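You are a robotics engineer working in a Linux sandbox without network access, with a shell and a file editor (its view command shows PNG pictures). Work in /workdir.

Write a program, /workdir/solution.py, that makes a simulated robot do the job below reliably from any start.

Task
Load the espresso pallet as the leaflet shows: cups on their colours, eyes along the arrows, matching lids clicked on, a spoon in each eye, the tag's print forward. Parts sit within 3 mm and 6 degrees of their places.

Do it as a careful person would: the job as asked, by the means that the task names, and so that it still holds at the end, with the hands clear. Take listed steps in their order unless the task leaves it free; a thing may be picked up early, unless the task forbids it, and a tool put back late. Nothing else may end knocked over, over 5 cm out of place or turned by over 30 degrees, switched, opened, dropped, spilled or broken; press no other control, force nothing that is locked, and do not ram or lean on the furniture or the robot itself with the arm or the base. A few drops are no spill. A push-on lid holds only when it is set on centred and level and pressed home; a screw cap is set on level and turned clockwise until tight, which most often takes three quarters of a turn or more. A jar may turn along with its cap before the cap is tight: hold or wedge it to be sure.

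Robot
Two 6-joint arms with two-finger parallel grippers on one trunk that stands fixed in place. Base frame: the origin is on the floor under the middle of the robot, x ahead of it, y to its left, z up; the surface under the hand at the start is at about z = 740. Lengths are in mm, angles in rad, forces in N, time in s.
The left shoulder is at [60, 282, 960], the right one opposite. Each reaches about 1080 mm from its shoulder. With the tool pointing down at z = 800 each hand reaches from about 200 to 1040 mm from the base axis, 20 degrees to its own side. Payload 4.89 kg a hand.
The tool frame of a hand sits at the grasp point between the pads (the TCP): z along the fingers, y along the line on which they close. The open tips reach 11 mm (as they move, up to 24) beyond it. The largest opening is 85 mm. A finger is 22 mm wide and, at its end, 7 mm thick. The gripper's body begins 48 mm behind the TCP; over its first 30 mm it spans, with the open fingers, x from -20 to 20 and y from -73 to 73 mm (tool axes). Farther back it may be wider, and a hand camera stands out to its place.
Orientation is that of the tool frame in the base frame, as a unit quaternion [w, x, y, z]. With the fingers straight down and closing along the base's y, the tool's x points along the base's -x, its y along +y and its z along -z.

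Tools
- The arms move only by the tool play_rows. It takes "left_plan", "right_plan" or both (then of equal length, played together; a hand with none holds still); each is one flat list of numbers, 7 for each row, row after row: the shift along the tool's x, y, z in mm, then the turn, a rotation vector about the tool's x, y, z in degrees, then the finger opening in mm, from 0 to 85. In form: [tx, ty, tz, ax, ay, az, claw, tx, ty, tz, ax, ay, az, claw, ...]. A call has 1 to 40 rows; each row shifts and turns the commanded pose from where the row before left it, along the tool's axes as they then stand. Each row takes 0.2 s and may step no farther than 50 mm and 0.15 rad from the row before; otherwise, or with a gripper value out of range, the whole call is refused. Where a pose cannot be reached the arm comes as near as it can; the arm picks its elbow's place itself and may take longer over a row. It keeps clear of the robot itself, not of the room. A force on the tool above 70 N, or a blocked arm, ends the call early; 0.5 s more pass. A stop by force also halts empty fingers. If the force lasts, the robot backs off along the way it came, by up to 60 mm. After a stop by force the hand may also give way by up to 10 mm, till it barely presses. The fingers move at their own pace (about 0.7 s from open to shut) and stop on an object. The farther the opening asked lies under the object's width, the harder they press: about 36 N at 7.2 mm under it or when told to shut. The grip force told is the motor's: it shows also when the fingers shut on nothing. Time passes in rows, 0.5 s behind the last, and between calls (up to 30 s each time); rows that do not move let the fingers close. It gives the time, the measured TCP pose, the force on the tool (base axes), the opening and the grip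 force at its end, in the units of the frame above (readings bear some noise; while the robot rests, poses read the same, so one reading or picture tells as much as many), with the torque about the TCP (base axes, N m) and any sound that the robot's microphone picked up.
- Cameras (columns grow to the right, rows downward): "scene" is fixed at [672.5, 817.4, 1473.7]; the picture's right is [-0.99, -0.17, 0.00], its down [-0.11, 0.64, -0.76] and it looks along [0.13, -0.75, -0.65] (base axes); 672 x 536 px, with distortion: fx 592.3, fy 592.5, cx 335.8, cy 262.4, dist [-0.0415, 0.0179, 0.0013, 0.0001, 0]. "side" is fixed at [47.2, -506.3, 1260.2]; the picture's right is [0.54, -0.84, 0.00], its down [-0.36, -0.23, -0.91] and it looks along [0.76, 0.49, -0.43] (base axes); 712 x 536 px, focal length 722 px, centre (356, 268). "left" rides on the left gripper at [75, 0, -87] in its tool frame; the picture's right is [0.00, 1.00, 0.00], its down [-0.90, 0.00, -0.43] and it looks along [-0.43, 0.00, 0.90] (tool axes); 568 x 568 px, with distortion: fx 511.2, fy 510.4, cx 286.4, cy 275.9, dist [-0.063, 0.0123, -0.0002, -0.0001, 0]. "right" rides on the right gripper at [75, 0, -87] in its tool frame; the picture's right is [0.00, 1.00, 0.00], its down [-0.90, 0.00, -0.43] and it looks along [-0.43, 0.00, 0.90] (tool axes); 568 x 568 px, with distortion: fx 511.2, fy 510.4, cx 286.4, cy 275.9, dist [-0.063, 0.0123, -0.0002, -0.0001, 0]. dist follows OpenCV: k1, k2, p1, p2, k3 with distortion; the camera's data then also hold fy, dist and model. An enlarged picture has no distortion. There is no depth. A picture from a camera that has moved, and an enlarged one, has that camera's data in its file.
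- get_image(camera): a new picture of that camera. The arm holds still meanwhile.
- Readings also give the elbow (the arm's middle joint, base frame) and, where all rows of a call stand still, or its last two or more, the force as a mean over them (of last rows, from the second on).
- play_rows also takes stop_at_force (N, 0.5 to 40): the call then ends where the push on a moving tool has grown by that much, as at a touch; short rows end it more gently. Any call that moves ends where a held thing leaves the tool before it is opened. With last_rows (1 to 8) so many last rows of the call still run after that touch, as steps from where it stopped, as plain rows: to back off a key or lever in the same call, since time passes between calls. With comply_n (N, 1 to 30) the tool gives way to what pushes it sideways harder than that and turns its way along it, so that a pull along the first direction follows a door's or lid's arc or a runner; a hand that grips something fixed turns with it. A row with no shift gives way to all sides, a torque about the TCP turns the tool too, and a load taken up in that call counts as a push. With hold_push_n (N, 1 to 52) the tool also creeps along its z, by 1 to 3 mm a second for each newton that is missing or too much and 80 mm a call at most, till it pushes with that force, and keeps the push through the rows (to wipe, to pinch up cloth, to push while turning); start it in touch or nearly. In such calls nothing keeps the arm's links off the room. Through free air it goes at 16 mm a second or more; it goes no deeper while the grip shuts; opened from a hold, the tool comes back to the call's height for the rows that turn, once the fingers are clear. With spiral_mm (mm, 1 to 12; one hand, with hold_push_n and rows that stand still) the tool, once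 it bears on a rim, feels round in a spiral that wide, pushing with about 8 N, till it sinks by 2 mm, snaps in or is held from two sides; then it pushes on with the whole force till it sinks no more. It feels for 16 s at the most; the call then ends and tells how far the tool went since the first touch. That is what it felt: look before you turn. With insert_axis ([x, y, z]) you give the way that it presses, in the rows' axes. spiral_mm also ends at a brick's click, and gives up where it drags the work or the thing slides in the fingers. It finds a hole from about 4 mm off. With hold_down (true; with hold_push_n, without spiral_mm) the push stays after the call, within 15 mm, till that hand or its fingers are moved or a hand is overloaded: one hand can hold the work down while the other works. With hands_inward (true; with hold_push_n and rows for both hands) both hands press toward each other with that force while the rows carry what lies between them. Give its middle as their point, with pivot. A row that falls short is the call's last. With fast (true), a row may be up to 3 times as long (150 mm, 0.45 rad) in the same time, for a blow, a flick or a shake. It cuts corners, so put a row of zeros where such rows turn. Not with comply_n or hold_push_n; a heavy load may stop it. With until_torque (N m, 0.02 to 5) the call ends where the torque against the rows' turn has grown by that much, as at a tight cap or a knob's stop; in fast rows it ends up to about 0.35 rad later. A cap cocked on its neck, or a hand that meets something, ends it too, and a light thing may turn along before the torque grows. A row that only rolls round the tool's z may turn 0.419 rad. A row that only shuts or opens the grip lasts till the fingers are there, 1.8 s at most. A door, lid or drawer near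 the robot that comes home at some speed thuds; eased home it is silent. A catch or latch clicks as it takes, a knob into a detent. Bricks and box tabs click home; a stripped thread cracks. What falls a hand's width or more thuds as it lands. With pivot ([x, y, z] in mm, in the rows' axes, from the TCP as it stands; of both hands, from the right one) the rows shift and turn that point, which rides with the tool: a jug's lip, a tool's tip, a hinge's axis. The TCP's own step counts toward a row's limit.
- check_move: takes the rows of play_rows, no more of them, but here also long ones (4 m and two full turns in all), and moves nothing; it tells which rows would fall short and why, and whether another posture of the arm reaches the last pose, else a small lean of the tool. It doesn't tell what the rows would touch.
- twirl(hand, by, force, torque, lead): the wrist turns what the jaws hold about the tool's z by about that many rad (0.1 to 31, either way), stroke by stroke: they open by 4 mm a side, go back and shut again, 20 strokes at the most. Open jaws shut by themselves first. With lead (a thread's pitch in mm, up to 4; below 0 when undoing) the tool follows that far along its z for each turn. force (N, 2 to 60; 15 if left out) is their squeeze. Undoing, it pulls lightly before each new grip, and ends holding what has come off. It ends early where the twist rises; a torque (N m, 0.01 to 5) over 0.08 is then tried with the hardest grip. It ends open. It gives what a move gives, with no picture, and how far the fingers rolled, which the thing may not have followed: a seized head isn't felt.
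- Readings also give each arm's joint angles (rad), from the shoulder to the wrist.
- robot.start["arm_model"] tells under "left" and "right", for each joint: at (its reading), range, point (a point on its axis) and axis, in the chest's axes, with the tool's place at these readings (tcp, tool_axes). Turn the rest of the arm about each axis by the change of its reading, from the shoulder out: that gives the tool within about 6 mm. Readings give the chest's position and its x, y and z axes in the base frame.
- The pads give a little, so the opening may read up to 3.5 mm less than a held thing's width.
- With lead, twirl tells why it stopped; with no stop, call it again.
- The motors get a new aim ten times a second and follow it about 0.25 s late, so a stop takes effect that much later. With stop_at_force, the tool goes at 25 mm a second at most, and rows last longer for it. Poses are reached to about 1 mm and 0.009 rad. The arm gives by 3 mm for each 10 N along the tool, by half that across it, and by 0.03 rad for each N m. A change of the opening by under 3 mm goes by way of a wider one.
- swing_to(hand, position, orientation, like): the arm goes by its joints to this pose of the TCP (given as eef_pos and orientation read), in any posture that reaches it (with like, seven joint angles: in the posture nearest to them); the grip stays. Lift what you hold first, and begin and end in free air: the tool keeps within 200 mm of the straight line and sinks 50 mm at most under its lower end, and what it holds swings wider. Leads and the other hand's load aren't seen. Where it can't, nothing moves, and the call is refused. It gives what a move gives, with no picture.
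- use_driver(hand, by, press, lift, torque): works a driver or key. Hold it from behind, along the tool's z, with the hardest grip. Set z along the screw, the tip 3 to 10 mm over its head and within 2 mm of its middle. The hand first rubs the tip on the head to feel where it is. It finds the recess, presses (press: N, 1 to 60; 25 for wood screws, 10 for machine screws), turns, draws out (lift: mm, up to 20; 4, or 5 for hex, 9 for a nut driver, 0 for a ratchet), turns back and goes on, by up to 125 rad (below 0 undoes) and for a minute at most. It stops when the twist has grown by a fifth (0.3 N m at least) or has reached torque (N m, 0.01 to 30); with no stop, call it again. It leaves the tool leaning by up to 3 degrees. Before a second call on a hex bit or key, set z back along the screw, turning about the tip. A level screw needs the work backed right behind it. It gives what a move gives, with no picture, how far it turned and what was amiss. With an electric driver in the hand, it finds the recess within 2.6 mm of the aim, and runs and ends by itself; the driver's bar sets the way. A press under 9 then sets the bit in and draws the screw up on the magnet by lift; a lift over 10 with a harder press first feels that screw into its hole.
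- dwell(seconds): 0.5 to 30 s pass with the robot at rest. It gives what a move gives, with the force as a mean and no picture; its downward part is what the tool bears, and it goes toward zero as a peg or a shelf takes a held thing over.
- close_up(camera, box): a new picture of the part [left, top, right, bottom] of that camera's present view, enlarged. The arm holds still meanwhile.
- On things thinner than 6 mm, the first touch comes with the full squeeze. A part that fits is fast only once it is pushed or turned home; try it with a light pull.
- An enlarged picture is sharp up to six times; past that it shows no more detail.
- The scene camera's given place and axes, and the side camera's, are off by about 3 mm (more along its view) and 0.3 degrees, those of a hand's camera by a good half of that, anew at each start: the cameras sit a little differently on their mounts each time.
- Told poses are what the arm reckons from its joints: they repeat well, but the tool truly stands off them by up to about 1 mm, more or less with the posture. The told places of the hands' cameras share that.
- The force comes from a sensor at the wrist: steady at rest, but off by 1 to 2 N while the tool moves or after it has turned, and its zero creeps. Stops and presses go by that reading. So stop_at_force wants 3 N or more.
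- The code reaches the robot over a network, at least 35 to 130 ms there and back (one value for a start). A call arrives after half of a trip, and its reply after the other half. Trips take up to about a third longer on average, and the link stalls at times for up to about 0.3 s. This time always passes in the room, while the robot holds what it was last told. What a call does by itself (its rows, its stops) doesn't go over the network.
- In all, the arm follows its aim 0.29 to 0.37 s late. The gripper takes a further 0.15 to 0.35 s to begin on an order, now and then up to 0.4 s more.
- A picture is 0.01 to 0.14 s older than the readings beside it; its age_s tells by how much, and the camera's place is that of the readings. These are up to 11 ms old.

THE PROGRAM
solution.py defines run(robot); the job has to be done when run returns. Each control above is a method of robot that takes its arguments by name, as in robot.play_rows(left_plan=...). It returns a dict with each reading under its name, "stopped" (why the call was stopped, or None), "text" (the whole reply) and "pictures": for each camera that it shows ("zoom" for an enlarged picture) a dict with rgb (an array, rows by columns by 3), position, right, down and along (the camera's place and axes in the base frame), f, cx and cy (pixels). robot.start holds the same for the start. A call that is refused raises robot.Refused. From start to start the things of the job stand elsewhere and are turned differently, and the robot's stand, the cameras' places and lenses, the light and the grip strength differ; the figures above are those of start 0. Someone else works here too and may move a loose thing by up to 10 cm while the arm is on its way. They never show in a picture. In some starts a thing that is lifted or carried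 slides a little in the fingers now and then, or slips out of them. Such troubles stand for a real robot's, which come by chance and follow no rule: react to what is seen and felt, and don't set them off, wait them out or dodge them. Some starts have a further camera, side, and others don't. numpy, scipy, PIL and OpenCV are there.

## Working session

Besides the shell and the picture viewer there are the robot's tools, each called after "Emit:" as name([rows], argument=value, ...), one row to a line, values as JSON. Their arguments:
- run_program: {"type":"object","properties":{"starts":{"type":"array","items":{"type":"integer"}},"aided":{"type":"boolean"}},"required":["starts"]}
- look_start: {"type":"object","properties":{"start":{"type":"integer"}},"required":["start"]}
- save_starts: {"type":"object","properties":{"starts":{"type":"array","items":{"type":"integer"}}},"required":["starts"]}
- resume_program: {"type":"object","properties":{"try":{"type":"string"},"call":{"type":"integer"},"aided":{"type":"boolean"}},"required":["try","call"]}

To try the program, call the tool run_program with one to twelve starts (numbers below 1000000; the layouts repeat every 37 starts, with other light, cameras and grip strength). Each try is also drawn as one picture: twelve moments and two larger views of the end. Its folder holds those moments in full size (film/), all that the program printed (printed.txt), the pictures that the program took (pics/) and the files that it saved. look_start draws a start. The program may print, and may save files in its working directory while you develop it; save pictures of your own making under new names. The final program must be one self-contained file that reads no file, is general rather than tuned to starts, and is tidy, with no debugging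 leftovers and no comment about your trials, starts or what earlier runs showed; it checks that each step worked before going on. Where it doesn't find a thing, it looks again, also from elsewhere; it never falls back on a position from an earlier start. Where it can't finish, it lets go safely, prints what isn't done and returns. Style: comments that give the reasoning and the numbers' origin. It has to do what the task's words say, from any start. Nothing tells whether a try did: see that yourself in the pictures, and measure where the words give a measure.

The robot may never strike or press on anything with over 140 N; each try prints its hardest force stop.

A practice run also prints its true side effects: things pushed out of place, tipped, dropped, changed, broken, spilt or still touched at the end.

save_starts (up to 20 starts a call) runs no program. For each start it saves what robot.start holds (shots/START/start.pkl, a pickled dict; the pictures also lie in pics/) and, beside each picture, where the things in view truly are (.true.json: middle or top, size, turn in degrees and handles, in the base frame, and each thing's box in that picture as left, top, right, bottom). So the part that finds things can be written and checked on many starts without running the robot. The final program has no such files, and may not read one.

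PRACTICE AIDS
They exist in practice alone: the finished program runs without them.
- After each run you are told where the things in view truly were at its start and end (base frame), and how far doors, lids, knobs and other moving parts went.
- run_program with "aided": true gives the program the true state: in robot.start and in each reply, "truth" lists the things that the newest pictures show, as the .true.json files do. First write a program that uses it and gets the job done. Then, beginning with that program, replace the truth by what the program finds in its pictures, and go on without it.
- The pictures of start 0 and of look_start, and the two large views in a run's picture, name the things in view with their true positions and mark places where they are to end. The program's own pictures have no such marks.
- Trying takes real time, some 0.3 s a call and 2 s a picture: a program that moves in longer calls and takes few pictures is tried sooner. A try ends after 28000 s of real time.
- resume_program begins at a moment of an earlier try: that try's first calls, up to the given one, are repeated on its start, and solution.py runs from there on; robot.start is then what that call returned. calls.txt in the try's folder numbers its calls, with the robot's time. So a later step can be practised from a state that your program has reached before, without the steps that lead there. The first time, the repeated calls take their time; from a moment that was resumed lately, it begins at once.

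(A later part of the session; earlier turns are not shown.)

```bash
cd /workdir && cat dev/p3_bench.py dev/p4_finding.py
```

```text
# ---------------------------------------------------------------- what is known of the bench

class Part:
    """A cup, lid, spoon or the tag. Its colour is that of the cup which it belongs to."""

    def __init__(self, kind, colour=None, frame=None):
        self.kind, self.colour, self.frame = kind, colour, frame
        self.last, self.eye_seen, self.clicked = None, False, False

    def __str__(self):
        return f"{self.colour} {self.kind}" if self.colour else self.kind

    def solids(self, frame=None):
        frame = self.frame if frame is None else frame
        return [] if frame is None else [solid.at(frame) for solid in SHAPES[self.kind]]

    def middle(self):
        return apply(self.frame, MIDDLES[self.kind])


@functools.lru_cache(None)
def skin(kind, spacing=7.0):
    return np.vstack([surface_points(solid, spacing) for solid in SHAPES[kind]])


class Bench:
    """The pallet, the leaflet and the parts. A part's frame is None while it is lost or held."""

    def __init__(self, pallet):
        self.pallet, self.leaflet = pallet, None
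        self.floors = [solid.at(pallet) for solid in (TABLE, BOARD, PLATE)]
        self.fittings = [solid.at(pallet) for solid in PALLET[1:] + SPOON_HOLDERS + [TAG_HOLDER]]
        self.cups = {colour: Part("cup", colour) for colour in RINGS}
        self.lids = {colour: Part("lid", colour) for colour in RINGS}
        self.spoons = [Part("spoon", colour, pallet @ place)
                       for colour, place in zip(RINGS, SPOON_PLACES)]
        self.tag = Part("tag", None, pallet @ TAG_PLACE)
        self.parts = [*self.cups.values(), *self.lids.values(), *self.spoons, self.tag]

    def loose_solids(self, *without):
        return [solid for part in self.parts if part not in without for solid in part.solids()]

    def stand(self):
        return [] if self.leaflet is None else [LEAFLET.at(self.leaflet)]

    def obstacles(self, *without):
        return self.fittings + self.stand() + self.loose_solids(*without)

    def level(self, points):
        """The height of the table, board or plate under each point; beside them, the table's."""
        p = apply(inv(self.pallet), points)[..., :2]
        top = np.full(p.shape[:-1], TABLE_TOP)
        for solid in (BOARD, PLATE):
            top[((p > solid.low[:2]) & (p < solid.high[:2])).all(-1)] = solid.high[2]
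        return top + self.pallet[2, 3]

    def gap_below(self, kind, frame):
        points = apply(frame, skin(kind))
        return (points[:, 2] - self.level(points)).min()

    def set_down(self, kind, frame, way=-Z):
        """The pose moved along a way till the part just touches what lies below."""
        for _ in range(2):
            frame = pose(way / -way[2] * self.gap_below(kind, frame)) @ frame
        return frame

    def goals(self, part):
        """The poses in which a part is where the leaflet shows it."""
        if part.kind == "cup":
            return [self.pallet @ ring_place(part.colour)]
        if part.kind == "tag":
            return [self.pallet @ SLOT_PLACE]
        cup = self.cups[part.colour].frame
        if part.kind == "spoon":
            return [cup @ SPOON_SEAT]
        return [cup @ shift(0, 0, LID_SEAT) @ turn(Z, yaw) for yaw in ALL_ROUND]

    def misfit(self, part):
        """How far a part is from its place, in mm and degrees; a round lid has no wrong turn."""
        if part.frame is None or (part.colour and self.cups[part.colour].frame is None):
            return np.inf, np.inf
        off = inv(self.goals(part)[0]) @ part.frame
        middle = np.array(MIDDLES[part.kind])
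        return (length(apply(off, middle) - middle),
                tilt(off) if part.kind == "lid" else np.degrees(length(rotation_vector(off))))

    def free_spots(self, part):
        """Up to three level spots on each side of the pallet with room for a cup and the hand."""
        solids, spots = self.obstacles(part) + self.floors[2:], []
        for side in (1, -1):
            points = apply(self.pallet, grid(np.arange(-105, 76, 15),
                                             side * np.arange(160, 450, 15), [0]))
            points[:, 2] = self.level(points)
            even = (self.level(points[:, None] + circle(48, 0, 8)) == points[:, 2:]).all(1)
            room = np.min([solid.distance(points + 10 * Z) for solid in solids], 0) * even
            # Beyond 75 mm more room is of no use, and nearer the middle both arms reach.
            worth = np.minimum(room, 75) - 0.04 * length((points - self.pallet[:3, 3] + 100 * X))
            worth[room < 52] = -np.inf
            for _ in range(3):
                if np.isfinite(worth.max()):
                    spots.append(points[worth.argmax()])
                    worth[length(points - spots[-1]) < 65] = -np.inf
        return spots

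    def stops(self, part, frame):
        """The poses in which a part that now has this one may be set down to be gripped anew."""
        if part.kind in ("spoon", "tag"):
            places = [self.pallet @ place
                      for place in (SPOON_PLACES if part.kind == "spoon" else [TAG_PLACE])]
            taken = [other.frame[:3, 3] for other in self.spoons
                     if other is not part and other.frame is not None]
            return [place @ turn(Z, yaw) for place in places for yaw in (0, 180)
                    if all(length(place[:3, 3] - point) > 10 for point in taken)]
        attitudes = [np.eye(4)]
        if part.kind == "cup" and tilt(frame) > 40:
            attitudes.append(pose(rotation=frame[:3, :3]) @ pose(-Z * CUP_HEIGHT / 2))
        return [self.set_down(part.kind, pose(spot) @ turn(Z, yaw) @ attitude)
                for spot in self.free_spots(part) for attitude in attitudes
                for yaw in range(0, 360, 30)]

# ---------------------------------------------------------------- finding things

def camera_mount(picture):
    """How a hand camera sits off its told place, from where it shows the open fingertips."""
    view = View(picture)
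    # Rounded corners put the outline this far from the tips as a true camera sees them.
    bias = shift(-0.9, 0.1, 0.3)
    found, share, _ = fit(view, tips_outline, view.tool @ bias, [3, 3, 3, 0, 0, 0], 5)
    return inv(CAMERA) @ bias @ inv(found) @ view.told if share > 0.5 else np.eye(4)


def marked(view, colour):
    """1 where a pixel bears the colour, 0 where not. Warm light tints the table up to 0.2."""
    return np.clip((view.tint(colour) - 0.22) / 0.2, 0, 1)


def find_pallet(view):
    """Look for the four green rings and the slot in a plan of the table, then fit the outline."""
    step, xs, ys = 2, np.arange(450, 1200, 2), np.arange(-450, 450, 2)
    points = grid(xs, ys, [PLATE_HEIGHT + RING_HEIGHT / 2])
    pixels = view.project(points).reshape(len(xs), len(ys), 2).astype(np.float32)
    plan = cv2.remap(marked(view, "green"), pixels, None, cv2.INTER_LINEAR)
    span = np.arange(-120, 121, step)
    best = 0.35, None
    for yaw in range(-30, 31, 3):
        p = apply(turn(Z, -yaw), grid(span, span, [5]))
        green = SLOT.distance(p) < 0
        for centre in RINGS.values():
            green |= np.abs(length(p[:, :2] - centre) - RING_RADIUS + 2) < 4
        scores = cv2.matchTemplate(plan, green.reshape(len(span), -1).astype(np.float32),
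                                   cv2.TM_CCOEFF_NORMED)
        i, j = np.unravel_index(scores.argmax(), scores.shape)
        if scores[i, j] > best[0]:
            best = scores[i, j], shift(xs[i] + 120, ys[j] + 120, PLATE_HEIGHT) @ turn(Z, yaw)
    if best[1] is None:
        return None
    found, share, count = fit(view, pallet_outline, best[1], [6, 6, 0, 0, 0, 3], 7, own=PALLET)
    return found if share > 0.5 and count > 100 else None


def find_leaflet(view, bench):
    """Try places for the stand behind the board and fit the white sheet's outline from there."""
    def brightness_step(frame):
        points, _, outward, _ = visible_edges(view, leaflet_outline, frame, (), ())
        inner, outer = (view.colours(apply(frame, points + d * outward)).min(1) for d in (-8, 8))
        return np.minimum(np.log((inner + 0.02) / (outer + 0.02)), 0.4).sum()

    places = [bench.pallet @ shift(x, y, TABLE_TOP) @ turn(Z, yaw) for x in range(140, 330, 12)
              for y in range(-120, 121, 12) for yaw in range(-16, 17, 4)]
    fits = [fit(view, leaflet_outline, place, [15, 15, 0, 0, 0, 4], 16)
            for place in sorted(places, key=brightness_step)[-3:]]
    found, share, _ = max(fits, key=lambda result: result[1] * result[2])
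    return found if share > 0.45 else None


def grown(mask, pixels):
    size = 2 * int(round(pixels)) + 1
    return cv2.dilate(mask, cv2.getStructuringElement(cv2.MORPH_ELLIPSE, (size, size)))


def silhouette(view, kind, frame, corner, size):
    """Where in a window a cup or lid shows its colour, and where there should be none of it."""
    def filled(*points):
        canvas = np.zeros(size, np.uint8)
        paint(canvas, view.project(apply(frame, np.vstack(points))) - corner, 1)
        return canvas

    body = either = filled(SHAPES[kind][0].corners())
    weights = body
    if kind == "cup":
        low, high = (circle(CUP_BODY.radius(z), z, 24) for z in BAND)
        foot, rim = circle(CUP_FOOT, 0, 24), circle(CUP_RIM, CUP_HEIGHT, 24)
        eye = apply(inv(frame), view.eye) - CUP_HEIGHT * Z
        if eye[2] > 0:
            # The inside is grey. Seen from within 40 degrees of the axis the glossy wall pales
            # as well, and little but the thin rim keeps its colour.
            inside = filled(circle(CUP_RIM - CUP_WALL, CUP_HEIGHT, 24))
            either = (body & ~filled(low, rim) | filled(high, rim)) & ~inside
            weights = np.maximum(either * np.clip((angle(eye, Z) - 22) / 18, 0, 1),
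                                 filled(rim) & ~inside)
        else:
            weights = either = body & ~filled(foot, high) | filled(foot, low)
    # Blur spreads colour by a pixel or two, and the pose is only a guess.
    scale = view.scale(frame[:3, 3])
    blank = grown(body, 2 + 7 * scale) & ~grown(either, 1.5 + 1.2 * scale)
    return weights.astype(np.float32), blank.astype(np.float32)


def best_overlap(view, part, frame, hidden, play):
    """How well the colour's pixels fill a pose's silhouette, and the pose moved to the best spot.

    The silhouette may move by play pixels. A full match scores 1; colour beside it counts against.
    """
    middle = apply(frame, MIDDLES[part.kind])
    half = int(min(50 * view.scale(middle), 250))
    centre = np.round(view.project(middle))
    colour, blank = silhouette(view, part.kind, frame, centre - half, (2 * half + 1,) * 2)
    size = (2 * (half + play) + 1,) * 2
    window = np.float32([[1, 0, half + play - centre[0]], [0, 1, half + play - centre[1]]])
    seen = cv2.warpAffine(1 - hidden, window, size)
    found = cv2.warpAffine(marked(view, part.colour), window, size) * seen
    scores = ((cv2.matchTemplate(grown(found, view.scale(middle)), colour, cv2.TM_CCORR)
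               - 2 * cv2.matchTemplate(found, blank, cv2.TM_CCORR))
              / (0.7 * cv2.matchTemplate(seen, colour, cv2.TM_CCORR) + 0.3 * colour.sum() + 1))
    row, column = np.unravel_index(scores.argmax(), scores.shape)
    moved = view.on_level(view.project(middle) + (column - play, row - play), middle[2])
    return scores[row, column], pose(moved - middle) @ frame


# A cup stands, lies on its wall (which slopes by 7 degrees) or leans on its eye.
ATTITUDES = {"cup": [[np.eye(4)]] + [[turn(Z, yaw) @ turn(Y, lean) @ turn(Z, roll)
                                      for yaw in ALL_ROUND] for lean, roll in ((83, 180), (57, 0))],
             "lid": [[np.eye(4)]]}


def refit(view, part, frame, doubt, reach, others=(), axes=None):
    """Fit a part's outline: its pose, and the share of the outline that was found."""
    own = SHAPES[part.kind][:1] if part.kind == "cup" and not part.eye_seen else SHAPES[part.kind]
    found, share, count = fit(view, part_outline(part), frame, doubt, reach, MIDDLES[part.kind],
                              own, others, axes)
    if part.kind in ("cup", "lid"):
        # The outline is round, so any turn about the part's own axis is no more than drift.
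        found = pose(found[:3, 3], aligned(frame, found[:3, 2])[:3, :3])
    return found, share * min(count / 40, 1)


def settle(view, bench, part, frame, others):
    """Fit a cup or lid that rests on the bench, so that what lies below gives its height."""
    middle = MIDDLES[part.kind]
    frame, _ = refit(view, part, frame, [8, 8, 4, 8, 8, 8], 6, others)
    way = unit(apply(frame, middle) - view.eye)
    leaning = frame
    for _ in range(2):
        leaning, share = refit(view, part, bench.set_down(part.kind, leaning, way),
                               [4, 4, 0.5, 4, 4, 4], 2, others)
    leaning = bench.set_down(part.kind, leaning, way)
    if tilt(leaning) > 20:
        return leaning, share
    level = bench.set_down(part.kind, aligned(frame, Z, middle), way)
    level, level_share = refit(view, part, level, [4, 4, 0, 0, 0, 0], 3, others)
    # A slight lean needs an edge to lean on; elsewhere only a clearly better fit speaks for it.
    foot = apply(leaning, circle(SHAPES[part.kind][0].radii[0] + 2, 0, 16))
    handicap = -0.03 if np.ptp(bench.level(foot)) > 0 else 0.12
    if tilt(leaning) > 4 and share > level_share + handicap:
        return leaning, share
    return level, level_share


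def sureness(view, part, frame, share, others):
    """From 0 to 1: how well both the outline and the colour bear out a pose."""
    hidden = view.cover(view.fingers + [solid for solid in others if length(
        solid.centre - view.eye) < length(apply(frame, MIDDLES[part.kind]) - view.eye)])
    return share * max(best_overlap(view, part, frame, hidden.astype(np.float32), 1)[0], 0)


def explain(view, bench, part, point, play):
    """The pose near a point that best explains the colour there, and how sure it is."""
    others = bench.loose_solids(part)
    hidden = view.cover(view.fingers).astype(np.float32)
    way, best = unit(point - view.eye), (0.0, None)
    for family in ATTITUDES[part.kind]:
        frames = [bench.set_down(part.kind, pose(point) @ attitude @ inv(pose(MIDDLES[part.kind])),
                                 way) for attitude in family]
        score, frame = max((best_overlap(view, part, frame, hidden, play) for frame in frames),
                           key=lambda match: match[0])
        if score > 0.35:
            frame = bench.set_down(part.kind, frame, way)
            frame, share = settle(view, bench, part, frame, others)
            best = max(best, (sureness(view, part, frame, share, others), frame),
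                       key=lambda find: find[0])
    return best


def spot(view, bench, colour):
    """Search a picture for this colour's cup and lid: a list of (sureness, part, pose)."""
    seen = (marked(view, colour) * (1 - view.cover(view.fingers)) > 0.5).astype(np.uint8)
    level = bench.pallet[2, 3]
    # Growing the patches joins a cup's two halves across its 8 mm band.
    count, labels = cv2.connectedComponents(
        grown(seen, min(5 * view.scale(view.on_level(view.centre, level)), 25)))
    finds = []
    for label in range(1, count):
        pixels = np.argwhere((labels == label) & (seen > 0))[:, ::-1]
        point = view.on_level(pixels.mean(0), level)
        scale = view.scale(point)
        extent = np.ptp(pixels, axis=0).max()
        # An arrow, 26 mm long, is too small for a part; and the leaflet only shows parts.
        if (extent < 32 * scale or bench.floors[0].distance(point) > 80
                or any(solid.hides(point[None], view.eye)[0] for solid in bench.stand())):
            continue
        play = int(max(extent / 2, 30 * scale))
        rivals = [(part, *explain(view, bench, part, point, play))
                  for part in (bench.cups[colour], bench.lids[colour])]
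        part, sure, frame = max(rivals, key=lambda rival: rival[1])
        if sure > 0:
            finds.append((sure, part, frame))
    return finds


def turn_to_eye(view, frame, others, yaws=range(0, 360, 3)):
    """Turn a cup about its axis till its eye lies on the picture's edges; tell if it was seen.

    Missing edges count against a turn, so an eye that shows nowhere is taken to be hidden.
    """
    own, reach = SHAPES["cup"], max(1.6 * view.scale(frame[:3, 3]), 2.5)
    evidence = []
    for yaw in yaws:
        share, count = support(view, eye_outline, frame @ turn(Z, yaw), own, others, reach)
        evidence.append((share - 0.42) * count)
    frame = frame @ turn(Z, yaws[int(np.argmax(evidence))])
    found, share, count = fit(view, eye_outline, frame, [0.2, 0.2, 0.4, 0, 0, 4], 1.5,
                              own=own, others=others, axes=frame)
    return frame @ turn(Z, heading(inv(frame) @ found)), share > 0.6 and count >= 12


def fit_eye(view, cup, others):
    """The pose of a cup that stands in its ring, fitted so as to be best at its eye."""
    frame, _ = refit(view, cup, cup.frame, [2, 2, 0, 0, 0, 0], 3, others)
    found, share, count = fit(view, eye_outline, frame, [0.7, 0.7, 0, 0, 0, 3], 2.5,
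                              own=SHAPES["cup"], others=others)
    return found if share > 0.45 and count >= 12 else frame


def fit_pallet(view, bench, others):
    """The pallet as this view has it. Errors of arm and camera cancel in one view."""
    found, share, count = fit(view, pallet_outline, bench.pallet, [2, 2, 0, 0, 0, 0.15], 3,
                              own=PALLET, others=others)
    return found if share > 0.4 and count >= 25 else bench.pallet
```

```bash
cd /workdir && cat dev/p5_planning.py
```

```text
# ---------------------------------------------------------------- the arms

SIDES = {"left": 1, "right": -1}
SHOULDER = np.array([60.0, 420.0, 960.0])
UPPER_ARM, FOREARM, WRIST_OFFSET, WRIST_LINK, TOOL_LENGTH = 425.0, 392.0, 134.0, 100.0, 242.0


def arm_axes(side, azimuth, pitch):
    """The arm plane's outward direction, its inward normal, and the wrist link's direction."""
    c, s = np.cos(azimuth)[..., None], np.sin(azimuth)[..., None]
    out = c * X + s * Y
    pitch = np.asarray(pitch)[..., None]
    return out, side * (s * X - c * Y), np.cos(pitch) * out - np.sin(pitch) * Z


def posture(side, tools):
    """Azimuth, shoulder, elbow, wrist pitch, swing and roll for tool poses, with the elbow up."""
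    x, z = tools[..., :3, 0], tools[..., :3, 2]
    wrist = tools[..., :3, 3] - TOOL_LENGTH * z - SHOULDER * (1, side, 1)
    span = np.maximum(length(wrist[..., :2]), WRIST_OFFSET)
    azimuth = np.arctan2(wrist[..., 1], wrist[..., 0]) + side * np.arcsin(WRIST_OFFSET / span)
    out, inward, _ = arm_axes(side, azimuth, 0)
    pitch = np.arctan2(-(z * out).sum(-1), -z[..., 2])
    link = arm_axes(side, azimuth, pitch)[2]
    joint = wrist - WRIST_LINK * link
    far, high = (joint * out).sum(-1), joint[..., 2]
    bend = (far ** 2 + high ** 2 - UPPER_ARM ** 2 - FOREARM ** 2) / (2 * UPPER_ARM * FOREARM)
    elbow = np.arccos(np.clip(bend, -1, 1))
    shoulder = np.arctan2(far, high) - np.arctan2(FOREARM * np.sin(elbow),
                                                  UPPER_ARM + FOREARM * np.cos(elbow))
    swing = np.arccos(np.clip((z * inward).sum(-1), -1, 1))
    roll = np.arctan2((np.cross(x, link) * z).sum(-1), -(link * x).sum(-1))
    return np.stack([azimuth, shoulder, elbow, pitch, swing, roll], -1)


def skeleton(side, joints):
    """The tool pose of one posture, and balls (x, y, z, radius) over forearm and wrist."""
    azimuth, shoulder, elbow, pitch, swing, roll = joints
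    out, inward, link = arm_axes(side, azimuth, pitch)
    bend = SHOULDER * (1, side, 1) + UPPER_ARM * (np.sin(shoulder) * out + np.cos(shoulder) * Z)
    end = bend + FOREARM * (np.sin(shoulder + elbow) * out + np.cos(shoulder + elbow) * Z)
    joint = end + WRIST_OFFSET * inward
    wrist = joint + WRIST_LINK * link
    z = np.cos(swing) * inward - np.sin(swing) * (np.sin(pitch) * out + np.cos(pitch) * Z)
    x = -np.cos(roll) * link - np.sin(roll) * np.cross(z, link)
    centres = [(bend + 3 * end) / 4, end, (end + joint) / 2, joint, joint - 30 * link, wrist]
    return (pose(wrist + TOOL_LENGTH * z, np.column_stack([x, np.cross(z, x), z])),
            np.column_stack([centres, np.full(len(centres), 62.0)]))


def strain(side, tools):
    """How awkward tool poses are for an arm; infinite near a joint's end or a singular pose."""
    azimuth, _, elbow, _, swing, roll = np.moveaxis(posture(side, tools), -1, 0)
    lean = np.degrees(np.arccos(np.clip(-tools[..., 2, 2], -1, 1)))
    # The roll ends at 3.05 rad, and with the elbow at 0.3 rad only 9 mm of reach are left.
    fine = ((elbow > 0.3) & (elbow < 2.6) & (np.abs(swing - np.pi / 2) < 1.1)
            & (np.abs(roll) < 2.95) & (np.abs(azimuth) < 1.3) & (lean < 56))
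    cost = ((lean / 35) ** 2 + (np.maximum(0.65 - elbow, 0) / 0.3) ** 2 + 0.03 * roll ** 2
            + 0.3 * azimuth ** 2)
    return np.where(fine, cost, np.inf)


def raised(tool, height):
    return shift(0, 0, height) @ tool


def within_reach(side, tool):
    """The pose, drawn toward the shoulder as far as it takes to leave the elbow bent."""
    while (joints := posture(side, tool))[2] < 0.3:
        tool = pose(-3 * arm_axes(side, joints[0], 0)[0] - 0.5 * Z) @ tool
    return tool


# ---------------------------------------------------------------- room to move

def surface_points(solid, spacing=7.0):
    if solid.radii:
        heights = np.linspace(solid.low[2], solid.high[2], 5)
        points = np.vstack([circle(solid.radius(z), z, 20) for z in heights])
    else:
        points = grid(*(np.linspace(a, b, int(np.ceil((b - a) / spacing)) + 1)
                        for a, b in zip(solid.low, solid.high)))
    return apply(solid.frame, points)


def as_balls(points, radius=0.0):
    return np.column_stack([points, np.full(len(points), radius)])


@functools.lru_cache(None)
def hand_balls(opening):
    """The hand as balls in the tool frame: fingers, links, palm, body, cable box and camera."""
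    fingers = [surface_points(solid, spacing)
               for solid, spacing in zip(finger_solids(opening), (8, 10, 17) * 2)]
    return np.vstack([as_balls(np.vstack(fingers)),
                      as_balls(grid([0], np.linspace(-52, 52, 7), [-68, -88]), 22),
                      as_balls(grid([0], [0], [-110, -140, -170, -200]), 44),
                      [(-36, 0, -101, 28), (52, 0, -108, 20), (80, 0, -99, 28)]])


def arm_balls(side, tool, opening, load=None):
    """The whole arm's balls in the base frame; load holds more of them in the tool frame."""
    balls = hand_balls(round(opening))
    balls = balls if load is None else np.vstack([balls, load])
    return np.vstack([np.column_stack([apply(tool, balls[:, :3]), balls[:, 3]]),
                      skeleton(side, posture(side, tool))[1]])


def clearance(balls, solids, enough=25.0):
    """The least gap between balls and solids, up to enough."""
    least = enough
    for solid in solids:
        near = balls[length(balls[:, :3] - solid.centre) - balls[:, 3] < solid.reach + least]
        if len(near):
            least = min(least, (solid.distance(near[:, :3]) - near[:, 3]).min())
    return least


def route(side, start, end, opening, load, solids, floor):
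    """Tool poses from start to end: straight up, across by the joints, straight down.

    The way across is the lowest that clears the solids and keeps everything above floor.
    """
    near = length((end - start)[:2, 3]) < 25 and length(rotation_vector(inv(start) @ end)) < 0.3
    best = 3, None
    for level in min(start[2, 3], end[2, 3]) + np.arange(0, 330, 15):
        ends = [within_reach(side, raised(tool, max(level - tool[2, 3], 0)))
                for tool in (start, end)]
        a, b = (posture(side, tool) for tool in ends)
        # Every other pose becomes a row, which may be 50 mm and 0.15 rad long.
        rows = int(max(length((ends[1] - ends[0])[:3, 3]) / 40, np.abs(b - a).max() / 0.12)) + 1
        way = [skeleton(side, a + share * (b - a))[0] for share in np.linspace(0, 1, 2 * rows + 1)]
        balls = np.vstack([arm_balls(side, tool, opening, load) for tool in way])
        gap = clearance(balls, solids)
        if near and gap > 2:
            return [end, end]
        gap = min(gap, (balls[:, 2] - balls[:, 3]).min() - floor)
        if gap > best[0]:
            # The arm lags and would cut the corners, so it waits a row at each.
            best = gap, way[:1] + way[::2] + way[-1:] + [end]
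        if gap >= 14:
            break
    return best[1]


def viewpoints(side, target, distance, pitch, aside=0):
    """Tool poses that look at a point, the best first; aside walks round it, in degrees."""
    way = target - SHOULDER * (1, side, 1)
    azimuth = np.degrees(np.arctan2(way[1], way[0]))
    # The fingers fill the picture's lower corners, so the target goes 4 degrees above its middle.
    sight = inv(CAMERA @ turn(X, 4) @ shift(0, 0, distance))
    options = [(more + abs(round_) / 2, turn(Z, azimuth + aside + round_) @ turn(Y, -pitch - more))
               for more in range(0, 50, 5) for round_ in (0, -20, 20, -40, 40)]
    tools = [pose(target) @ rotation @ DOWN @ pose(rotation=CAMERA[:3, :3])
             @ turn(X, 4) @ sight for _, rotation in sorted(options, key=lambda pair: pair[0])]
    return [tool for tool in tools if strain(side, tool) < 4]


# ---------------------------------------------------------------- grips

# Grips are approached from this far above, which also draws a spoon out of its 44 mm holder.
HOVER = 54.0
# The lid leaves the fingers no room to take a spoon all the way: it slides the last bit alone.
DROP = {"spoon": 17.0}
Grip = collections.namedtuple("Grip", "tool width opening cost")
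Move = collections.namedtuple("Move", "hand grip end final")


def pinch(azimuth, pitch, top, depth, width, opening, cost=0.0):
    """A grip across a part's axis at height top, whose pads reach at most depth below that.

    The hand is pitched about the line on which it closes. The contact then moves toward the
    pad's lower corner, so as to stay 7 mm or more inside both of the edges that meet there.
    """
    c, s = np.cos(np.radians(pitch)), abs(np.sin(np.radians(pitch)))
    if abs(pitch) <= 60:
        from_side = min(11, max(11 - 4 * abs(pitch) / 45, depth / (c + s)))
        from_tip = (depth - from_side * s) / c
    else:
        from_side, from_tip = min(depth, 11), 11
    contact = shift(np.sign(pitch) * (11 - from_side), 0, tip_depth(width) - from_tip)
    tool = turn(Z, azimuth) @ shift(0, 0, top) @ turn(Y, -pitch) @ DOWN @ inv(contact)
    return Grip(tool, width, opening, cost)


def both_ways(*pitches):
    return (0,) + pitches + tuple(-pitch for pitch in pitches)


GRIPS = {
    # By the rim: 9 mm deep passes over the eye, 16 mm deep leaves more room for error. The steep
    # pitches are for a cup that lies on its side.
    "cup": [pinch(azimuth, pitch, CUP_HEIGHT, depth, 2 * CUP_RIM, 72, cost)
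            for azimuth in ALL_ROUND for depth, cost in ((16, 0), (9.2, 0.6))
            for pitch in both_ways(10, 20, 30, 38, 45, 68, 83, 98, 113)],
    # By the skirt, with the pads 1.5 mm over the lid's lower edge, or more where it leans.
    "lid": [pinch(azimuth, pitch, LID_SKIRT, depth, 2 * LID_RADIUS, 76, cost)
            for azimuth in ALL_ROUND for depth, cost in ((9, 0), (7, 0.8))
            for pitch in both_ways(8, 16, 24, 32, 40)],
    "spoon": [pinch(azimuth, pitch, 70, 21.5, 4.8, 20)
              for azimuth in (0, 180) for pitch in both_ways(5, 10, 15, 20, 25, 30, 35, 40)],
    "tag": [pinch(azimuth, pitch, 36, 20, 50, 66)
            for azimuth in (0, 180) for pitch in both_ways(10, 20, 30, 40)]}


def crowding(bench, part, frame, hand, grip, obstacles, least=2.4):
    """The cost of how near a grip and its approach come to things; infinite if they may touch."""
    shut, opened = (arm_balls(SIDES[hand], frame @ grip.tool, opening)
                    for opening in (grip.width, grip.opening))
    if clearance(np.vstack([shut, opened]), bench.floors, 1) < least / 3:
        return np.inf
    balls = np.vstack([shut] + [opened + (0, 0, height, 0) for height in (0, 10, 22, 36, HOVER)])
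    if part.kind == "cup":
        # An eye that hasn't been seen may be anywhere round the band.
        eye = [EYE, EYE_NECK] if part.eye_seen else [cone((42, EYE_TOP), (45, 45))]
        obstacles = obstacles + [solid.at(frame) for solid in eye]
    gap = clearance(balls, obstacles, 9)
    return np.inf if gap < least else ((9 - gap) / 5) ** 2


def cheapest_way(costs, goal_count):
    """The (place, choice) pairs of the cheapest way from place 0 to a goal, in up to four moves.

    costs holds what each choice of hand and grip costs at each place: start, goals, stops.
    """
    places = np.arange(len(costs))
    to_go = np.where((places > 0) & (places <= goal_count), 0, np.inf)
    stages, best, least = [], None, np.inf
    # One more move counts as much as two rather awkward grips.
    while len(stages) < 4 and least > 4 * (len(stages) + 1):
        ends = costs + to_go[:, None]
        totals = costs + ends.min(0) + 4
        stages.append((totals.argmin(1), ends.argmin(0)))
        if totals[0].min() < least:
            best, least = list(stages), totals[0].min()
        to_go = np.where(places > goal_count, totals.min(1), np.inf)
    way, place = [], 0
    for choice_at, end_of in reversed(best or []):
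        choice = choice_at[place]
        way += [(place, choice), (end_of[choice], choice)]
        place = end_of[choice]
    return way


def plan_move(bench, part, start, choices, held=False):
    """The first move on a part's way from start to its place, or None if there is no way.

    choices lists hands with grips; a part that is held keeps the first of them for this move.
    Reach is worked out for every choice at once. Room is slow to work out, so that is done only
    for the way that leads so far, and what is untested counts for more as the search goes on.
    """
    goals, stops = bench.goals(part), bench.stops(part, start)
    frames = np.array([start] + [raised(goal, DROP.get(part.kind, 0)) for goal in goals] + stops)
    tools = frames[:, None] @ np.array([grip.tool for _, grip in choices])
    sides = np.array([SIDES[hand] for hand, _ in choices])
    costs = np.tile([float(grip.cost) for _, grip in choices], (len(frames), 1))
    for side in SIDES.values():
        some = tools[:, sides == side]
        costs[:, sides == side] += np.maximum(strain(side, some), strain(side, raised(some, HOVER)))
    untested, surcharge, obstacles = np.isfinite(costs), 0.0, bench.obstacles(part)
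    if held:
        costs[0], costs[0, 0], untested[0] = np.inf, 0, False
    while way := cheapest_way(costs + surcharge * untested, len(goals)):
        if not any(untested[pair] for pair in way):
            place, choice = way[1]
            return Move(*choices[choice], frames[place], len(way) == 2)
        for place, choice in (pair for pair in way if untested[pair]):
            costs[place, choice] += crowding(bench, part, frames[place], *choices[choice], obstacles)
            untested[place, choice] = False
            if np.isinf(costs[place, choice]):
                break
        else:
            surcharge += 0.03
    return None
```

```bash
cd /workdir && cat dev/p6_acting.py dev/debug.py
```

```text
# ---------------------------------------------------------------- moving an arm

class Setback(Exception):
    """A step didn't work; the part is looked at again and the step is repeated."""


class Arm:
    """One arm with its camera. aim is the commanded pose, from which all rows are counted."""

    def __init__(self, robot, hand):
        self.robot, self.hand, self.side = robot, hand, SIDES[hand]
        self.reading, self.claw = robot.start, 85.0
        self.aim = self.measured()
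        self.mount = camera_mount(robot.start["pictures"][hand])
        self.rest = shift(430, 450 * self.side, 1030) @ DOWN
        self.part = self.grip = None
        self.snapped = False

    def measured(self):
        w, x, y, z = self.reading[self.hand + "_orientation"]
        return pose(self.reading[self.hand + "_eef_pos"],
                    Rotation.from_quat([x, y, z, w]).as_matrix())

    def width(self):
        return self.reading[self.hand + "_width"]

    def holds(self):
        """Whether the part is between the fingers; the pads may give by 3.5 mm."""
        return self.part is not None and -3.6 < self.width() - self.grip.width < 2.5

    def play(self, tools, claw=None, step=46.0, **options):
        """Go through these poses in rows of at most step mm. Tells whether a touch ended it."""
        self.claw = self.claw if claw is None else claw
        poses = [self.aim]
        for tool in tools:
            last, change = poses[-1], inv(poses[-1]) @ tool
            count = int(max(length(change[:3, 3]) / step, length(rotation_vector(change)) / 0.145))
            poses += [blend(last, tool, (k + 1) / (count + 1)) for k in range(count + 1)]
        for first in range(0, len(poses) - 1, 40):
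            batch = poses[first:first + 41]
            changes = [inv(a) @ b for a, b in zip(batch, batch[1:])]
            rows = [float(value) for change in changes for value in (
                *change[:3, 3], *np.degrees(rotation_vector(change)), self.claw)]
            self.reading = self.robot.play_rows(**{self.hand + "_plan": rows}, **options)
            self.aim = batch[-1]
            self.snapped |= "snap" in self.reading.get("heard", "")
            if why := self.reading["stopped"]:
                self.aim = self.measured()
                if "as much as was asked" not in why:
                    raise Setback(why)
                # After a touch the aim lies on the row's line, as far along as the tool got.
                way = unit(batch[-1][:3, 3] - batch[0][:3, 3])
                self.aim = pose(way * (way @ (self.aim - batch[0])[:3, 3])) @ batch[0]
                return True
        return False

    def lower(self, tool, force, slowly=5.0):
        """Go down to a pose, the last mm slowly, till a touch. Gives the height that is left."""
        above = self.aim[2, 3] - tool[2, 3]
        heights = np.concatenate([np.arange(above - 4.5, slowly, -4.5), np.arange(slowly, -0.1, -1)])
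        self.play([raised(tool, height) for height in heights[heights < above]],
                  stop_at_force=force)
        return self.measured()[2, 3] - tool[2, 3]

    def set_claw(self, claw):
        self.play([self.aim], claw)

    def look(self, point=None, size=None):
        """A new picture; with a point, an enlarged one of size mm round it."""
        if point is None:
            picture = self.robot.get_image(camera=self.hand)["pictures"][self.hand]
        else:
            lens = self.robot.start["pictures"][self.hand]
            p = apply(inv(self.aim @ CAMERA), point)
            half, side = lens["f"] * size / 2 / p[2], len(lens["rgb"])
            centre = np.clip(lens["f"] * p[:2] / p[2] + (lens["cx"], lens["cy"]), half, side - half)
            box = [int(value) for value in np.clip([*(centre - half), *(centre + half)], 0, side)]
            picture = self.robot.close_up(camera=self.hand, box=box)["pictures"]["zoom"]
        return View(picture, min(self.width(), 85), self.mount)


# ---------------------------------------------------------------- the job

# Where to look for cups and lids, in the pallet's frame: the usual places first.
SURVEY = [(-105, 240), (95, 310), (-105, -240), (95, -310), (-130, 0), (-80, 430), (-80, -430),
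          (220, 400), (220, -400), (110, 90), (110, -90)]


class Job:
    def __init__(self, robot):
        self.arms = {hand: Arm(robot, hand) for hand in SIDES}
        self.bench = None

    # ---- getting about

    def travel(self, arm, tool, claw=None):
        """Take a hand to a pose by a free way, after the other has gone to its rest."""
        other = self.arms["right" if arm.hand == "left" else "left"]
        if tool is not arm.rest and length((other.aim - other.rest)[:3, 3]) > 30:
            self.travel(other, other.rest)
        # A cup on the board is 70 mm tall. Staying above that also clears one that has been moved.
        solids, floor = [], PLATE_HEIGHT + TABLE_TOP + 70
        if self.bench:
            solids = self.bench.obstacles(arm.part) + self.bench.floors
        load = arm.part and as_balls(apply(inv(arm.grip.tool), skin(arm.part.kind)))
        opening = arm.grip.width if arm.part else max(arm.width(), claw or 0)
        way = route(arm.side, arm.aim, tool, min(opening, 85), load, solids, floor)
        if way is None:
            raise Setback("there is no free way for the hand")
        arm.play(way, claw)
        if length((arm.measured() - tool)[:3, 3]) > 4:
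            arm.aim = arm.measured()
            raise Setback("the hand fell short of its pose")

    def view_of(self, point, distance, pitch, aside=0):
        """Look at a point with the arm that is better placed for it."""
        solids = self.bench.obstacles() + self.bench.floors if self.bench else []
        # An arm that is out already keeps the work up to 60 mm across the middle.
        arms = sorted(self.arms.values(), key=lambda arm: -arm.side * point[1] - 120 * (
            length((arm.aim - arm.rest)[:3, 3]) > 30))
        for arm in arms:
            for tool in viewpoints(arm.side, point, distance, pitch, aside):
                if clearance(arm_balls(arm.side, tool, 85), solids) > 20:
                    self.travel(arm, tool, 85)
                    return arm.look()
        raise Setback("the place can't be looked at")

    # ---- finding

    def find_bench(self):
        for x, y in ((850, 0), (750, 250), (750, -250), (1000, 200), (1000, -200), (650, 0)):
            pallet = find_pallet(self.view_of(np.array([x, y, PLATE_HEIGHT]), 620, 12))
            if pallet is not None:
                break
        else:
            raise Setback("the pallet isn't to be seen")
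        bench = Bench(pallet)
        for aside in (0, 15, -15):
            view = self.view_of(apply(pallet, (250, 0, 70)), 700, 32, aside)
            bench.leaflet = find_leaflet(view, bench)
            if bench.leaflet is not None:
                break
        else:
            raise Setback("the leaflet's stand isn't to be seen")
        self.bench = bench
        closer = find_pallet(self.view_of(apply(pallet, (-15, 0, 0)), 330, 0))
        self.bench = Bench(pallet if closer is None else closer)
        self.bench.leaflet = bench.leaflet

    def search(self, first=()):
        """Look for all cups and lids whose places are unknown: at the first places, then all over."""
        bench = self.bench
        best = {part: 0.33 for part in bench.parts if part.kind in ATTITUDES and part.frame is None}
        places = [*first, *(apply(bench.pallet, (x, y, 0)) for x, y in SURVEY)]
        for aside in (0, 35, -35):
            for place in places:
                # True finds score 0.4 to 0.95, the cloths and half-hidden parts less than 0.5.
                if all(sure > (0.52 if aside == 0 else 0.33) for sure in best.values()):
                    return
                view = self.view_of(place, 480, 18, aside)
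                for colour in {part.colour for part in best}:
                    for sure, part, frame in spot(view, bench, colour):
                        if sure > best.get(part, 1):
                            best[part], part.frame, part.eye_seen = sure, frame, False

    def track(self, view, part):
        """Bring a part's pose up to date from a near picture. Tells whether it is still there."""
        bench, others = self.bench, self.bench.obstacles(part)
        if part.kind in ("spoon", "tag"):
            frame, share = refit(view, part, part.frame, [1.5, 1.5, 0.5, 1, 1, 2], 3, others)
        elif bench.gap_below(part.kind, part.frame) > 5:
            frame, share = refit(view, part, part.frame, [2, 2, 1.5, 3, 3, 3], 4, others)
        else:
            frame, share = settle(view, bench, part, part.frame, others)
        if share < 0.42 and part.kind in ATTITUDES:
            finds = [find for find in spot(view, bench, part.colour) if find[1] is part]
            share, _, frame = max(finds, key=lambda find: find[0], default=(0, None, None))
            part.eye_seen = False
        if share < 0.35:
            part.last, part.frame = part.middle(), None
            return False
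        if part.kind == "cup":
            turned, seen = turn_to_eye(view, frame, others)
            if seen or not part.eye_seen:
                frame, part.eye_seen = turned, seen
        part.frame = frame
        return True

    def locate(self, part):
        """Make sure that a part's pose is known, and for a cup try to see its eye."""
        if part.frame is None:
            self.search([] if part.last is None else [part.last])
        for aside in (0, 60):
            if part.frame is not None and part.kind == "cup" and not part.eye_seen:
                self.track(self.view_of(part.middle(), 230, 0, aside), part)
        if part.frame is None:
            raise Setback("it isn't to be seen")

    # ---- picking and placing

    def plan(self, part):
        choices = [(hand, grip) for hand in SIDES for grip in GRIPS[part.kind]]
        # A spoon has 17 degrees of play in its holder, so the fingers may twist it a little.
        for twist in (0, 11, -11) if part.kind == "spoon" else (0,):
            start = part.frame @ turn(Z, twist)
            if move := plan_move(self.bench, part, start, choices):
                return move, turn(Z, twist)
        raise Setback("no grip leads to its place")

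    def pick(self, part):
        """Take a part, after a last look from right above it. Gives the planned move."""
        move, twist = self.plan(part)
        arm, grip, planned = self.arms[move.hand], move.grip, part.frame
        self.travel(arm, raised(planned @ twist @ grip.tool, HOVER), grip.opening)
        if not self.track(arm.look(), part):
            raise Setback("it is no longer where it was")
        frame = part.frame @ twist
        tool, change = frame @ grip.tool, inv(planned) @ part.frame
        if (length(change[:3, 3]) > 12 or length(rotation_vector(change)) > 0.2
                or posture(arm.side, tool)[2] < 0.2 or np.isinf(crowding(
                    self.bench, part, frame, arm.hand, grip, self.bench.obstacles(part), 1))):
            raise Setback("it lies otherwise than it seemed")
        arm.play([raised(tool, HOVER - 14)])
        if arm.lower(tool, 6, slowly=2) > 2.5:
            raise Setback("the fingers met something")
        arm.set_claw(0)
        arm.part, arm.grip = part, grip
        part.last, part.frame = part.middle(), None
        if not arm.holds():
            raise Setback("the fingers missed it")
        arm.play([raised(arm.aim, HOVER)], step=20)
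        return move

    def measure_hold(self, view, arm):
        """See how the part really sits between the fingers. The pads centre it across them."""
        part, held = arm.part, view.tool @ inv(arm.grip.tool)
        doubt = {"cup": [3, 0.6, 2, 2, 5, 2], "lid": [3, 0.4, 2, 1, 4, 1],
                 "spoon": [1, 0.3, 0.7, 1, 2, 0], "tag": [1.5, 0.3, 1.5, 0.7, 3, 2]}[part.kind]
        frame, share = refit(view, part, held, doubt, 3.5, axes=view.tool)
        if share < 0.6:
            # It may have slid: search farther.
            slid = refit(view, part, held, np.multiply(doubt, [3, 1, 4, 1, 3, 1]), 10, axes=view.tool)
            frame, share = slid if slid[1] > share + 0.08 else (frame, share)
        if part.kind == "cup":
            turned, seen = turn_to_eye(view, frame, ())
            if seen or not part.eye_seen:
                frame, part.eye_seen = turned, seen
        arm.grip = arm.grip._replace(tool=inv(frame) @ view.tool)
        return part.solids(frame)

    def aim_at_goal(self, view, part, end, held):
        """The planned end of a move as this view has it, in which the held part was seen too."""
        bench = self.bench
        others = bench.loose_solids(part) + held
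        if part.kind in ("cup", "tag"):
            return fit_pallet(view, bench, others) @ inv(bench.pallet) @ end
        cup = bench.cups[part.colour]
        before, others = cup.frame, bench.obstacles(part, cup) + held
        if part.kind == "spoon":
            cup.frame = fit_eye(view, cup, others)
        else:
            frame, share = refit(view, cup, before, [1.5, 1.5, 0, 0, 0, 0], 3, others)
            cup.frame = frame if share > 0.4 else before
        return cup.frame @ inv(before) @ end

    def carry(self, arm, move):
        """Bring the held part over the end of its move. Gives the move as corrected by eye."""
        part = arm.part
        for _ in range(4):
            if move is None:
                choices = [(arm.hand, arm.grip)] + [
                    (hand, grip) for hand in SIDES for grip in GRIPS[part.kind]]
                move = plan_move(self.bench, part, arm.aim @ inv(arm.grip.tool), choices, True)
                if move is None:
                    break
            self.travel(arm, raised(move.end @ arm.grip.tool, HOVER - 10))
            view = arm.look()
            held = self.measure_hold(view, arm)
            end = self.aim_at_goal(view, part, move.end, held) if move.final else move.end
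            tool = end @ arm.grip.tool
            change = inv(raised(arm.aim, 10 - HOVER)) @ tool
            if (length(rotation_vector(change)) < 0.2 and posture(arm.side, tool)[2] > 0.2
                    and abs(posture(arm.side, tool)[5]) < 3.03 and np.isfinite(crowding(
                        self.bench, part, end, arm.hand, arm.grip, self.bench.obstacles(part), 0))):
                return move._replace(end=end)
            move = None
        raise Setback("it can't be set down as it is held")

    def put_down(self, arm, end):
        """Lower a cup or lid till it stands."""
        tool = raised(end @ arm.grip.tool, -2)
        arm.play([raised(tool, 26)])
        if arm.lower(tool, 4, slowly=6) > 7:
            arm.play([raised(tool, HOVER - 10)])
            raise Setback("it met something on its way down")

    def press_lid(self, arm, end):
        """Set the lid on its cup and press till it clicks.

        It rests 2 mm above its seat and clicks at about 11 N, which the arm's give turns into
        7 mm more of the way. From 25 N on it would slide in the fingers.
        """
        tool = end @ arm.grip.tool
        arm.play([raised(tool, 16)])
        arm.snapped = False
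        arm.lower(tool, 3, slowly=6)
        touch = arm.aim
        for depth in (6, 9, 12):
            if not arm.snapped:
                arm.play([raised(touch, -depth)], step=1.5)
        if not arm.snapped:
            arm.play([raised(tool, HOVER - 10)], step=10)
            raise Setback("it didn't click")
        arm.part.clicked = True
        arm.play([raised(arm.aim, arm.measured()[2, 3] - arm.aim[2, 3])])

    def insert(self, arm, move):
        """Thread a spoon or the tag into its slot, aiming anew from just above the mouth."""
        part, end = arm.part, move.end
        depth = SLOT.high[2] if part.kind == "tag" else SPOON_HANG - move.final * DROP["spoon"]
        for _ in range(4):
            arm.play([raised(end @ arm.grip.tool, depth + 5)] * 2, step=15)
            view = arm.look(end[:3, 3] + (depth + 12) * Z, 90)
            held = self.measure_hold(view, arm)
            end = self.aim_at_goal(view, part, end, held) if move.final else end
            tool = end @ arm.grip.tool
            # The joints stick a little, so the aim makes up for what the tool is off by.
            lag = pose(np.clip((arm.aim - view.tool)[:3, 3], -1, 1) * (1, 1, 0))
            arm.play([lag @ raised(tool, depth + 4)])
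            if arm.lower(lag @ raised(tool, depth - 5), 3.5, slowly=8) < 1.5:
                if arm.lower(lag @ tool, 5, slowly=1) < depth / 3:
                    return end
        raise Setback("it doesn't go into its slot")

    def release(self, arm, end):
        part, opening = arm.part, arm.grip.opening
        arm.part = None
        part.frame = end
        arm.set_claw(opening if part.kind != "spoon" else 12)
        arm.play([raised(arm.aim, HOVER)], step=15)

    def advance(self, part):
        """Make one move with a part, to its place or to a stop on the way, and look at it."""
        arm = next((arm for arm in self.arms.values() if arm.part is part), None)
        move = None
        if arm is None:
            self.locate(part)
            if self.in_place(part):
                return
            move = self.pick(part)
            arm = self.arms[move.hand]
        move = self.carry(arm, move)
        end = move.end
        if part.kind in ("spoon", "tag"):
            end = raised(self.insert(arm, move), -move.final * DROP.get(part.kind, 0))
        elif part.kind == "lid" and move.final:
            self.press_lid(arm, end)
        else:
            self.put_down(arm, end)
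        self.release(arm, end)
        arm.set_claw(70)
        if not self.track(arm.look(), part):
            raise Setback("it isn't where it was put")

    def in_place(self, part):
        """Whether it was last seen in its place, with a margin on the task's 3 mm and 6 degrees."""
        far, turned = self.bench.misfit(part)
        if part.kind == "cup":
            return far < 2.8 and turned < 3.5 and part.eye_seen
        return far < 3 and turned < 6 and (part.clicked or part.kind != "lid")

    def recover(self):
        """After a setback: let go of nothing, and lift the hands clear of the work."""
        for arm in self.arms.values():
            if arm.part and not arm.holds():
                part, arm.part = arm.part, None
                part.last, part.eye_seen = apply(arm.aim, (0, 0, 0)) * (1, 1, 0) + PLATE_HEIGHT * Z, False
                arm.set_claw(arm.grip.opening)
            if arm.aim[2, 3] < PLATE_HEIGHT + 110:
                arm.play([within_reach(arm.side, raised(arm.aim, 40))], step=15)

    def load(self, part):
        for _ in range(12):
            if self.in_place(part):
                return
            try:
                self.advance(part)
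            except Setback as why:
                print(f"{part}: {why}")
                self.recover()
        raise Setback(f"the {part} isn't in its place")

    def steps(self):
        cups, lids = self.bench.cups, self.bench.lids
        return [parts[colour] for row in (("blue", "orange"), ("red", "yellow"))
                for parts in (cups, lids) for colour in row] + self.bench.spoons + [self.bench.tag]

    def do(self):
        self.find_bench()
        self.search()
        for part in self.steps():
            self.load(part)


def run(robot):
    job = Job(robot)
    try:
        job.do()
    except Setback as why:
        print(f"Not done: {why}")
    for arm in job.arms.values():
        job.travel(arm, arm.rest)


# ================================================================ DEBUG (development only)
import pickle, time, traceback
np.set_printoptions(precision=1, suppress=True, linewidth=200)
LOG = open("log.txt", "w")
STATE = {"call": 0, "t": 0.0, "truth": [], "ctx": [], "views": []}
def note(*a):
    LOG.write(f"[{STATE['call']:3d} {STATE['t']:5.1f}] " + " ".join(str(x) for x in a) + "\n"); LOG.flush()
def brief(f):
    return "None" if f is None else f"{f[:3, 3]} h{heading(f):.1f} T{tilt(f):.1f}"
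class Spy:
    def __init__(self, robot):
        self._r, self.start, self.Refused = robot, robot.start, robot.Refused
    def __getattr__(self, name):
        def call(**k):
            rep = getattr(self._r, name)(**k)
            STATE["call"] += 1; STATE["t"] = rep.get("t", STATE["t"])
            if "truth" in rep and rep.get("pictures"): STATE["truth"] = rep["truth"]
            if name == "play_rows":
                h = "left" if "left_plan" in k else "right"
                rows = np.array(k[h + "_plan"]).reshape(-1, 7)
                opts = {a: b for a, b in k.items() if not a.endswith("_plan")}
                note("   play", h[0], len(rows), "claw", rows[-1, 6], opts or "", "->", np.array(rep[h + "_eef_pos"]), "w", rep[h + "_width"], "F", np.array(rep[h + "_wrist_force"]), (rep["stopped"] or "")[:110], ("HEARD " + rep["heard"]) if "heard" in rep else "")
            return rep
        return call
TN = {"cup": "espresso cup", "lid": "espresso lid", "spoon": "tasting spoon", "tag": "batch tag"}
def versus(kind, f):
    if f is None: return ""
    c = apply(f, (9, 0, 31) if kind == "cup" else MIDDLES[kind])
    ts = [t for t in STATE["truth"] if t["name"] == TN[kind]]
    if not ts: return ""
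    t = min(ts, key=lambda t: length(np.array(t["centre"]) - c))
    off = {"cup": 0, "lid": 0, "spoon": 90, "tag": 90}[kind]
    return f"| err {c - t['centre']} yaw {(heading(f) - t['yaw'] - off + 180) % 360 - 180:.1f} trueT {t['tilt']}"
def wrap(cls, name, after=None, before=None):
    old = getattr(cls, name)
    def new(self, *a, **k):
        if before: before(self, *a, **k)
        r = old(self, *a, **k)
        if after: after(self, r, *a, **k)
        return r
    setattr(cls, name, new)
def looked(self, view, *a, **k):
    view.call = STATE["call"]
    b = STATE["job"].bench
    STATE["views"].append(dict(call=STATE["call"], hand=self.hand, opening=min(self.width(), 85), mount=self.mount, zoom=bool(a), truth=STATE["truth"], held=self.part and (str(self.part), self.grip),
        bench=b and dict(pallet=b.pallet, leaflet=b.leaflet, parts={str(p): dict(vars(p)) for p in b.parts})))
    if self.part: STATE["views"][-1]["held"] = (str(self.part), tuple(self.grip))
    pickle.dump(STATE["views"], open("views.pkl", "wb"))
wrap(Arm, "look", looked)
wrap(Job, "__init__", lambda s, r, *a: (STATE.update(job=s), note("mounts", [x.mount[:3, 3] for x in s.arms.values()])))
wrap(Job, "find_bench", lambda s, r: note("pallet", brief(s.bench.pallet), "leaflet", brief(s.bench.leaflet)))
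wrap(Job, "search", lambda s, r, *a: [note("found", p, brief(p.frame)) for p in s.bench.parts[:8]])
wrap(Job, "track", lambda s, r, v, p: note("track", p, r, brief(p.frame), "eye" if p.eye_seen else "", "share %.2f" % STATE.get("share", 0), versus(p.kind, p.frame), "misfit", np.array(s.bench.misfit(p)) if s.bench.misfit(p)[0] < 20 else ""))
wrap(Job, "plan", lambda s, r, p: note("PLAN", p, r[0].hand, "final" if r[0].final else "stop", brief(r[0].end), "lean %.0f/%.0f" % (180 - tilt(p.frame @ r[0].grip.tool), 180 - tilt(r[0].end @ r[0].grip.tool)), "cost", r[0].grip.cost))
def held_after(s, r, v, arm):
    f = v.tool @ inv(arm.grip.tool); d = inv(v.tool) @ f @ STATE["grip0"]
    m = np.array(MIDDLES[arm.part.kind]); mv = apply(inv(arm.grip.tool), m) - apply(inv(STATE["grip0"]), m)
    note("hold", arm.part, "moved", mv, np.degrees(rotation_vector(d)), "share %.2f" % STATE.get("share", 0), versus(arm.part.kind, f))
wrap(Job, "measure_hold", held_after, lambda s, v, arm: STATE.update(grip0=arm.grip.tool))
wrap(Job, "aim_at_goal", lambda s, r, v, p, e, h: note("goal", p, brief(r), "shift", (r - e)[:3, 3], versus("cup", s.bench.cups[p.colour].frame) if p.kind in ("lid", "spoon") else ""))
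_refit = refit
def refit(*a, **k):
    r = _refit(*a, **k); STATE["share"] = r[1]; return r
_print = print
def print(*a):
    note("PRINT", *a); _print(f"[{STATE['call']}]", *a)
_run = run
def run(robot):
    try:
        _run(Spy(robot))
    except Exception:
        note(traceback.format_exc()); raise
    finally:
        _print("calls", STATE["call"], "t", STATE["t"], "cpu", round(time.process_time()))
```

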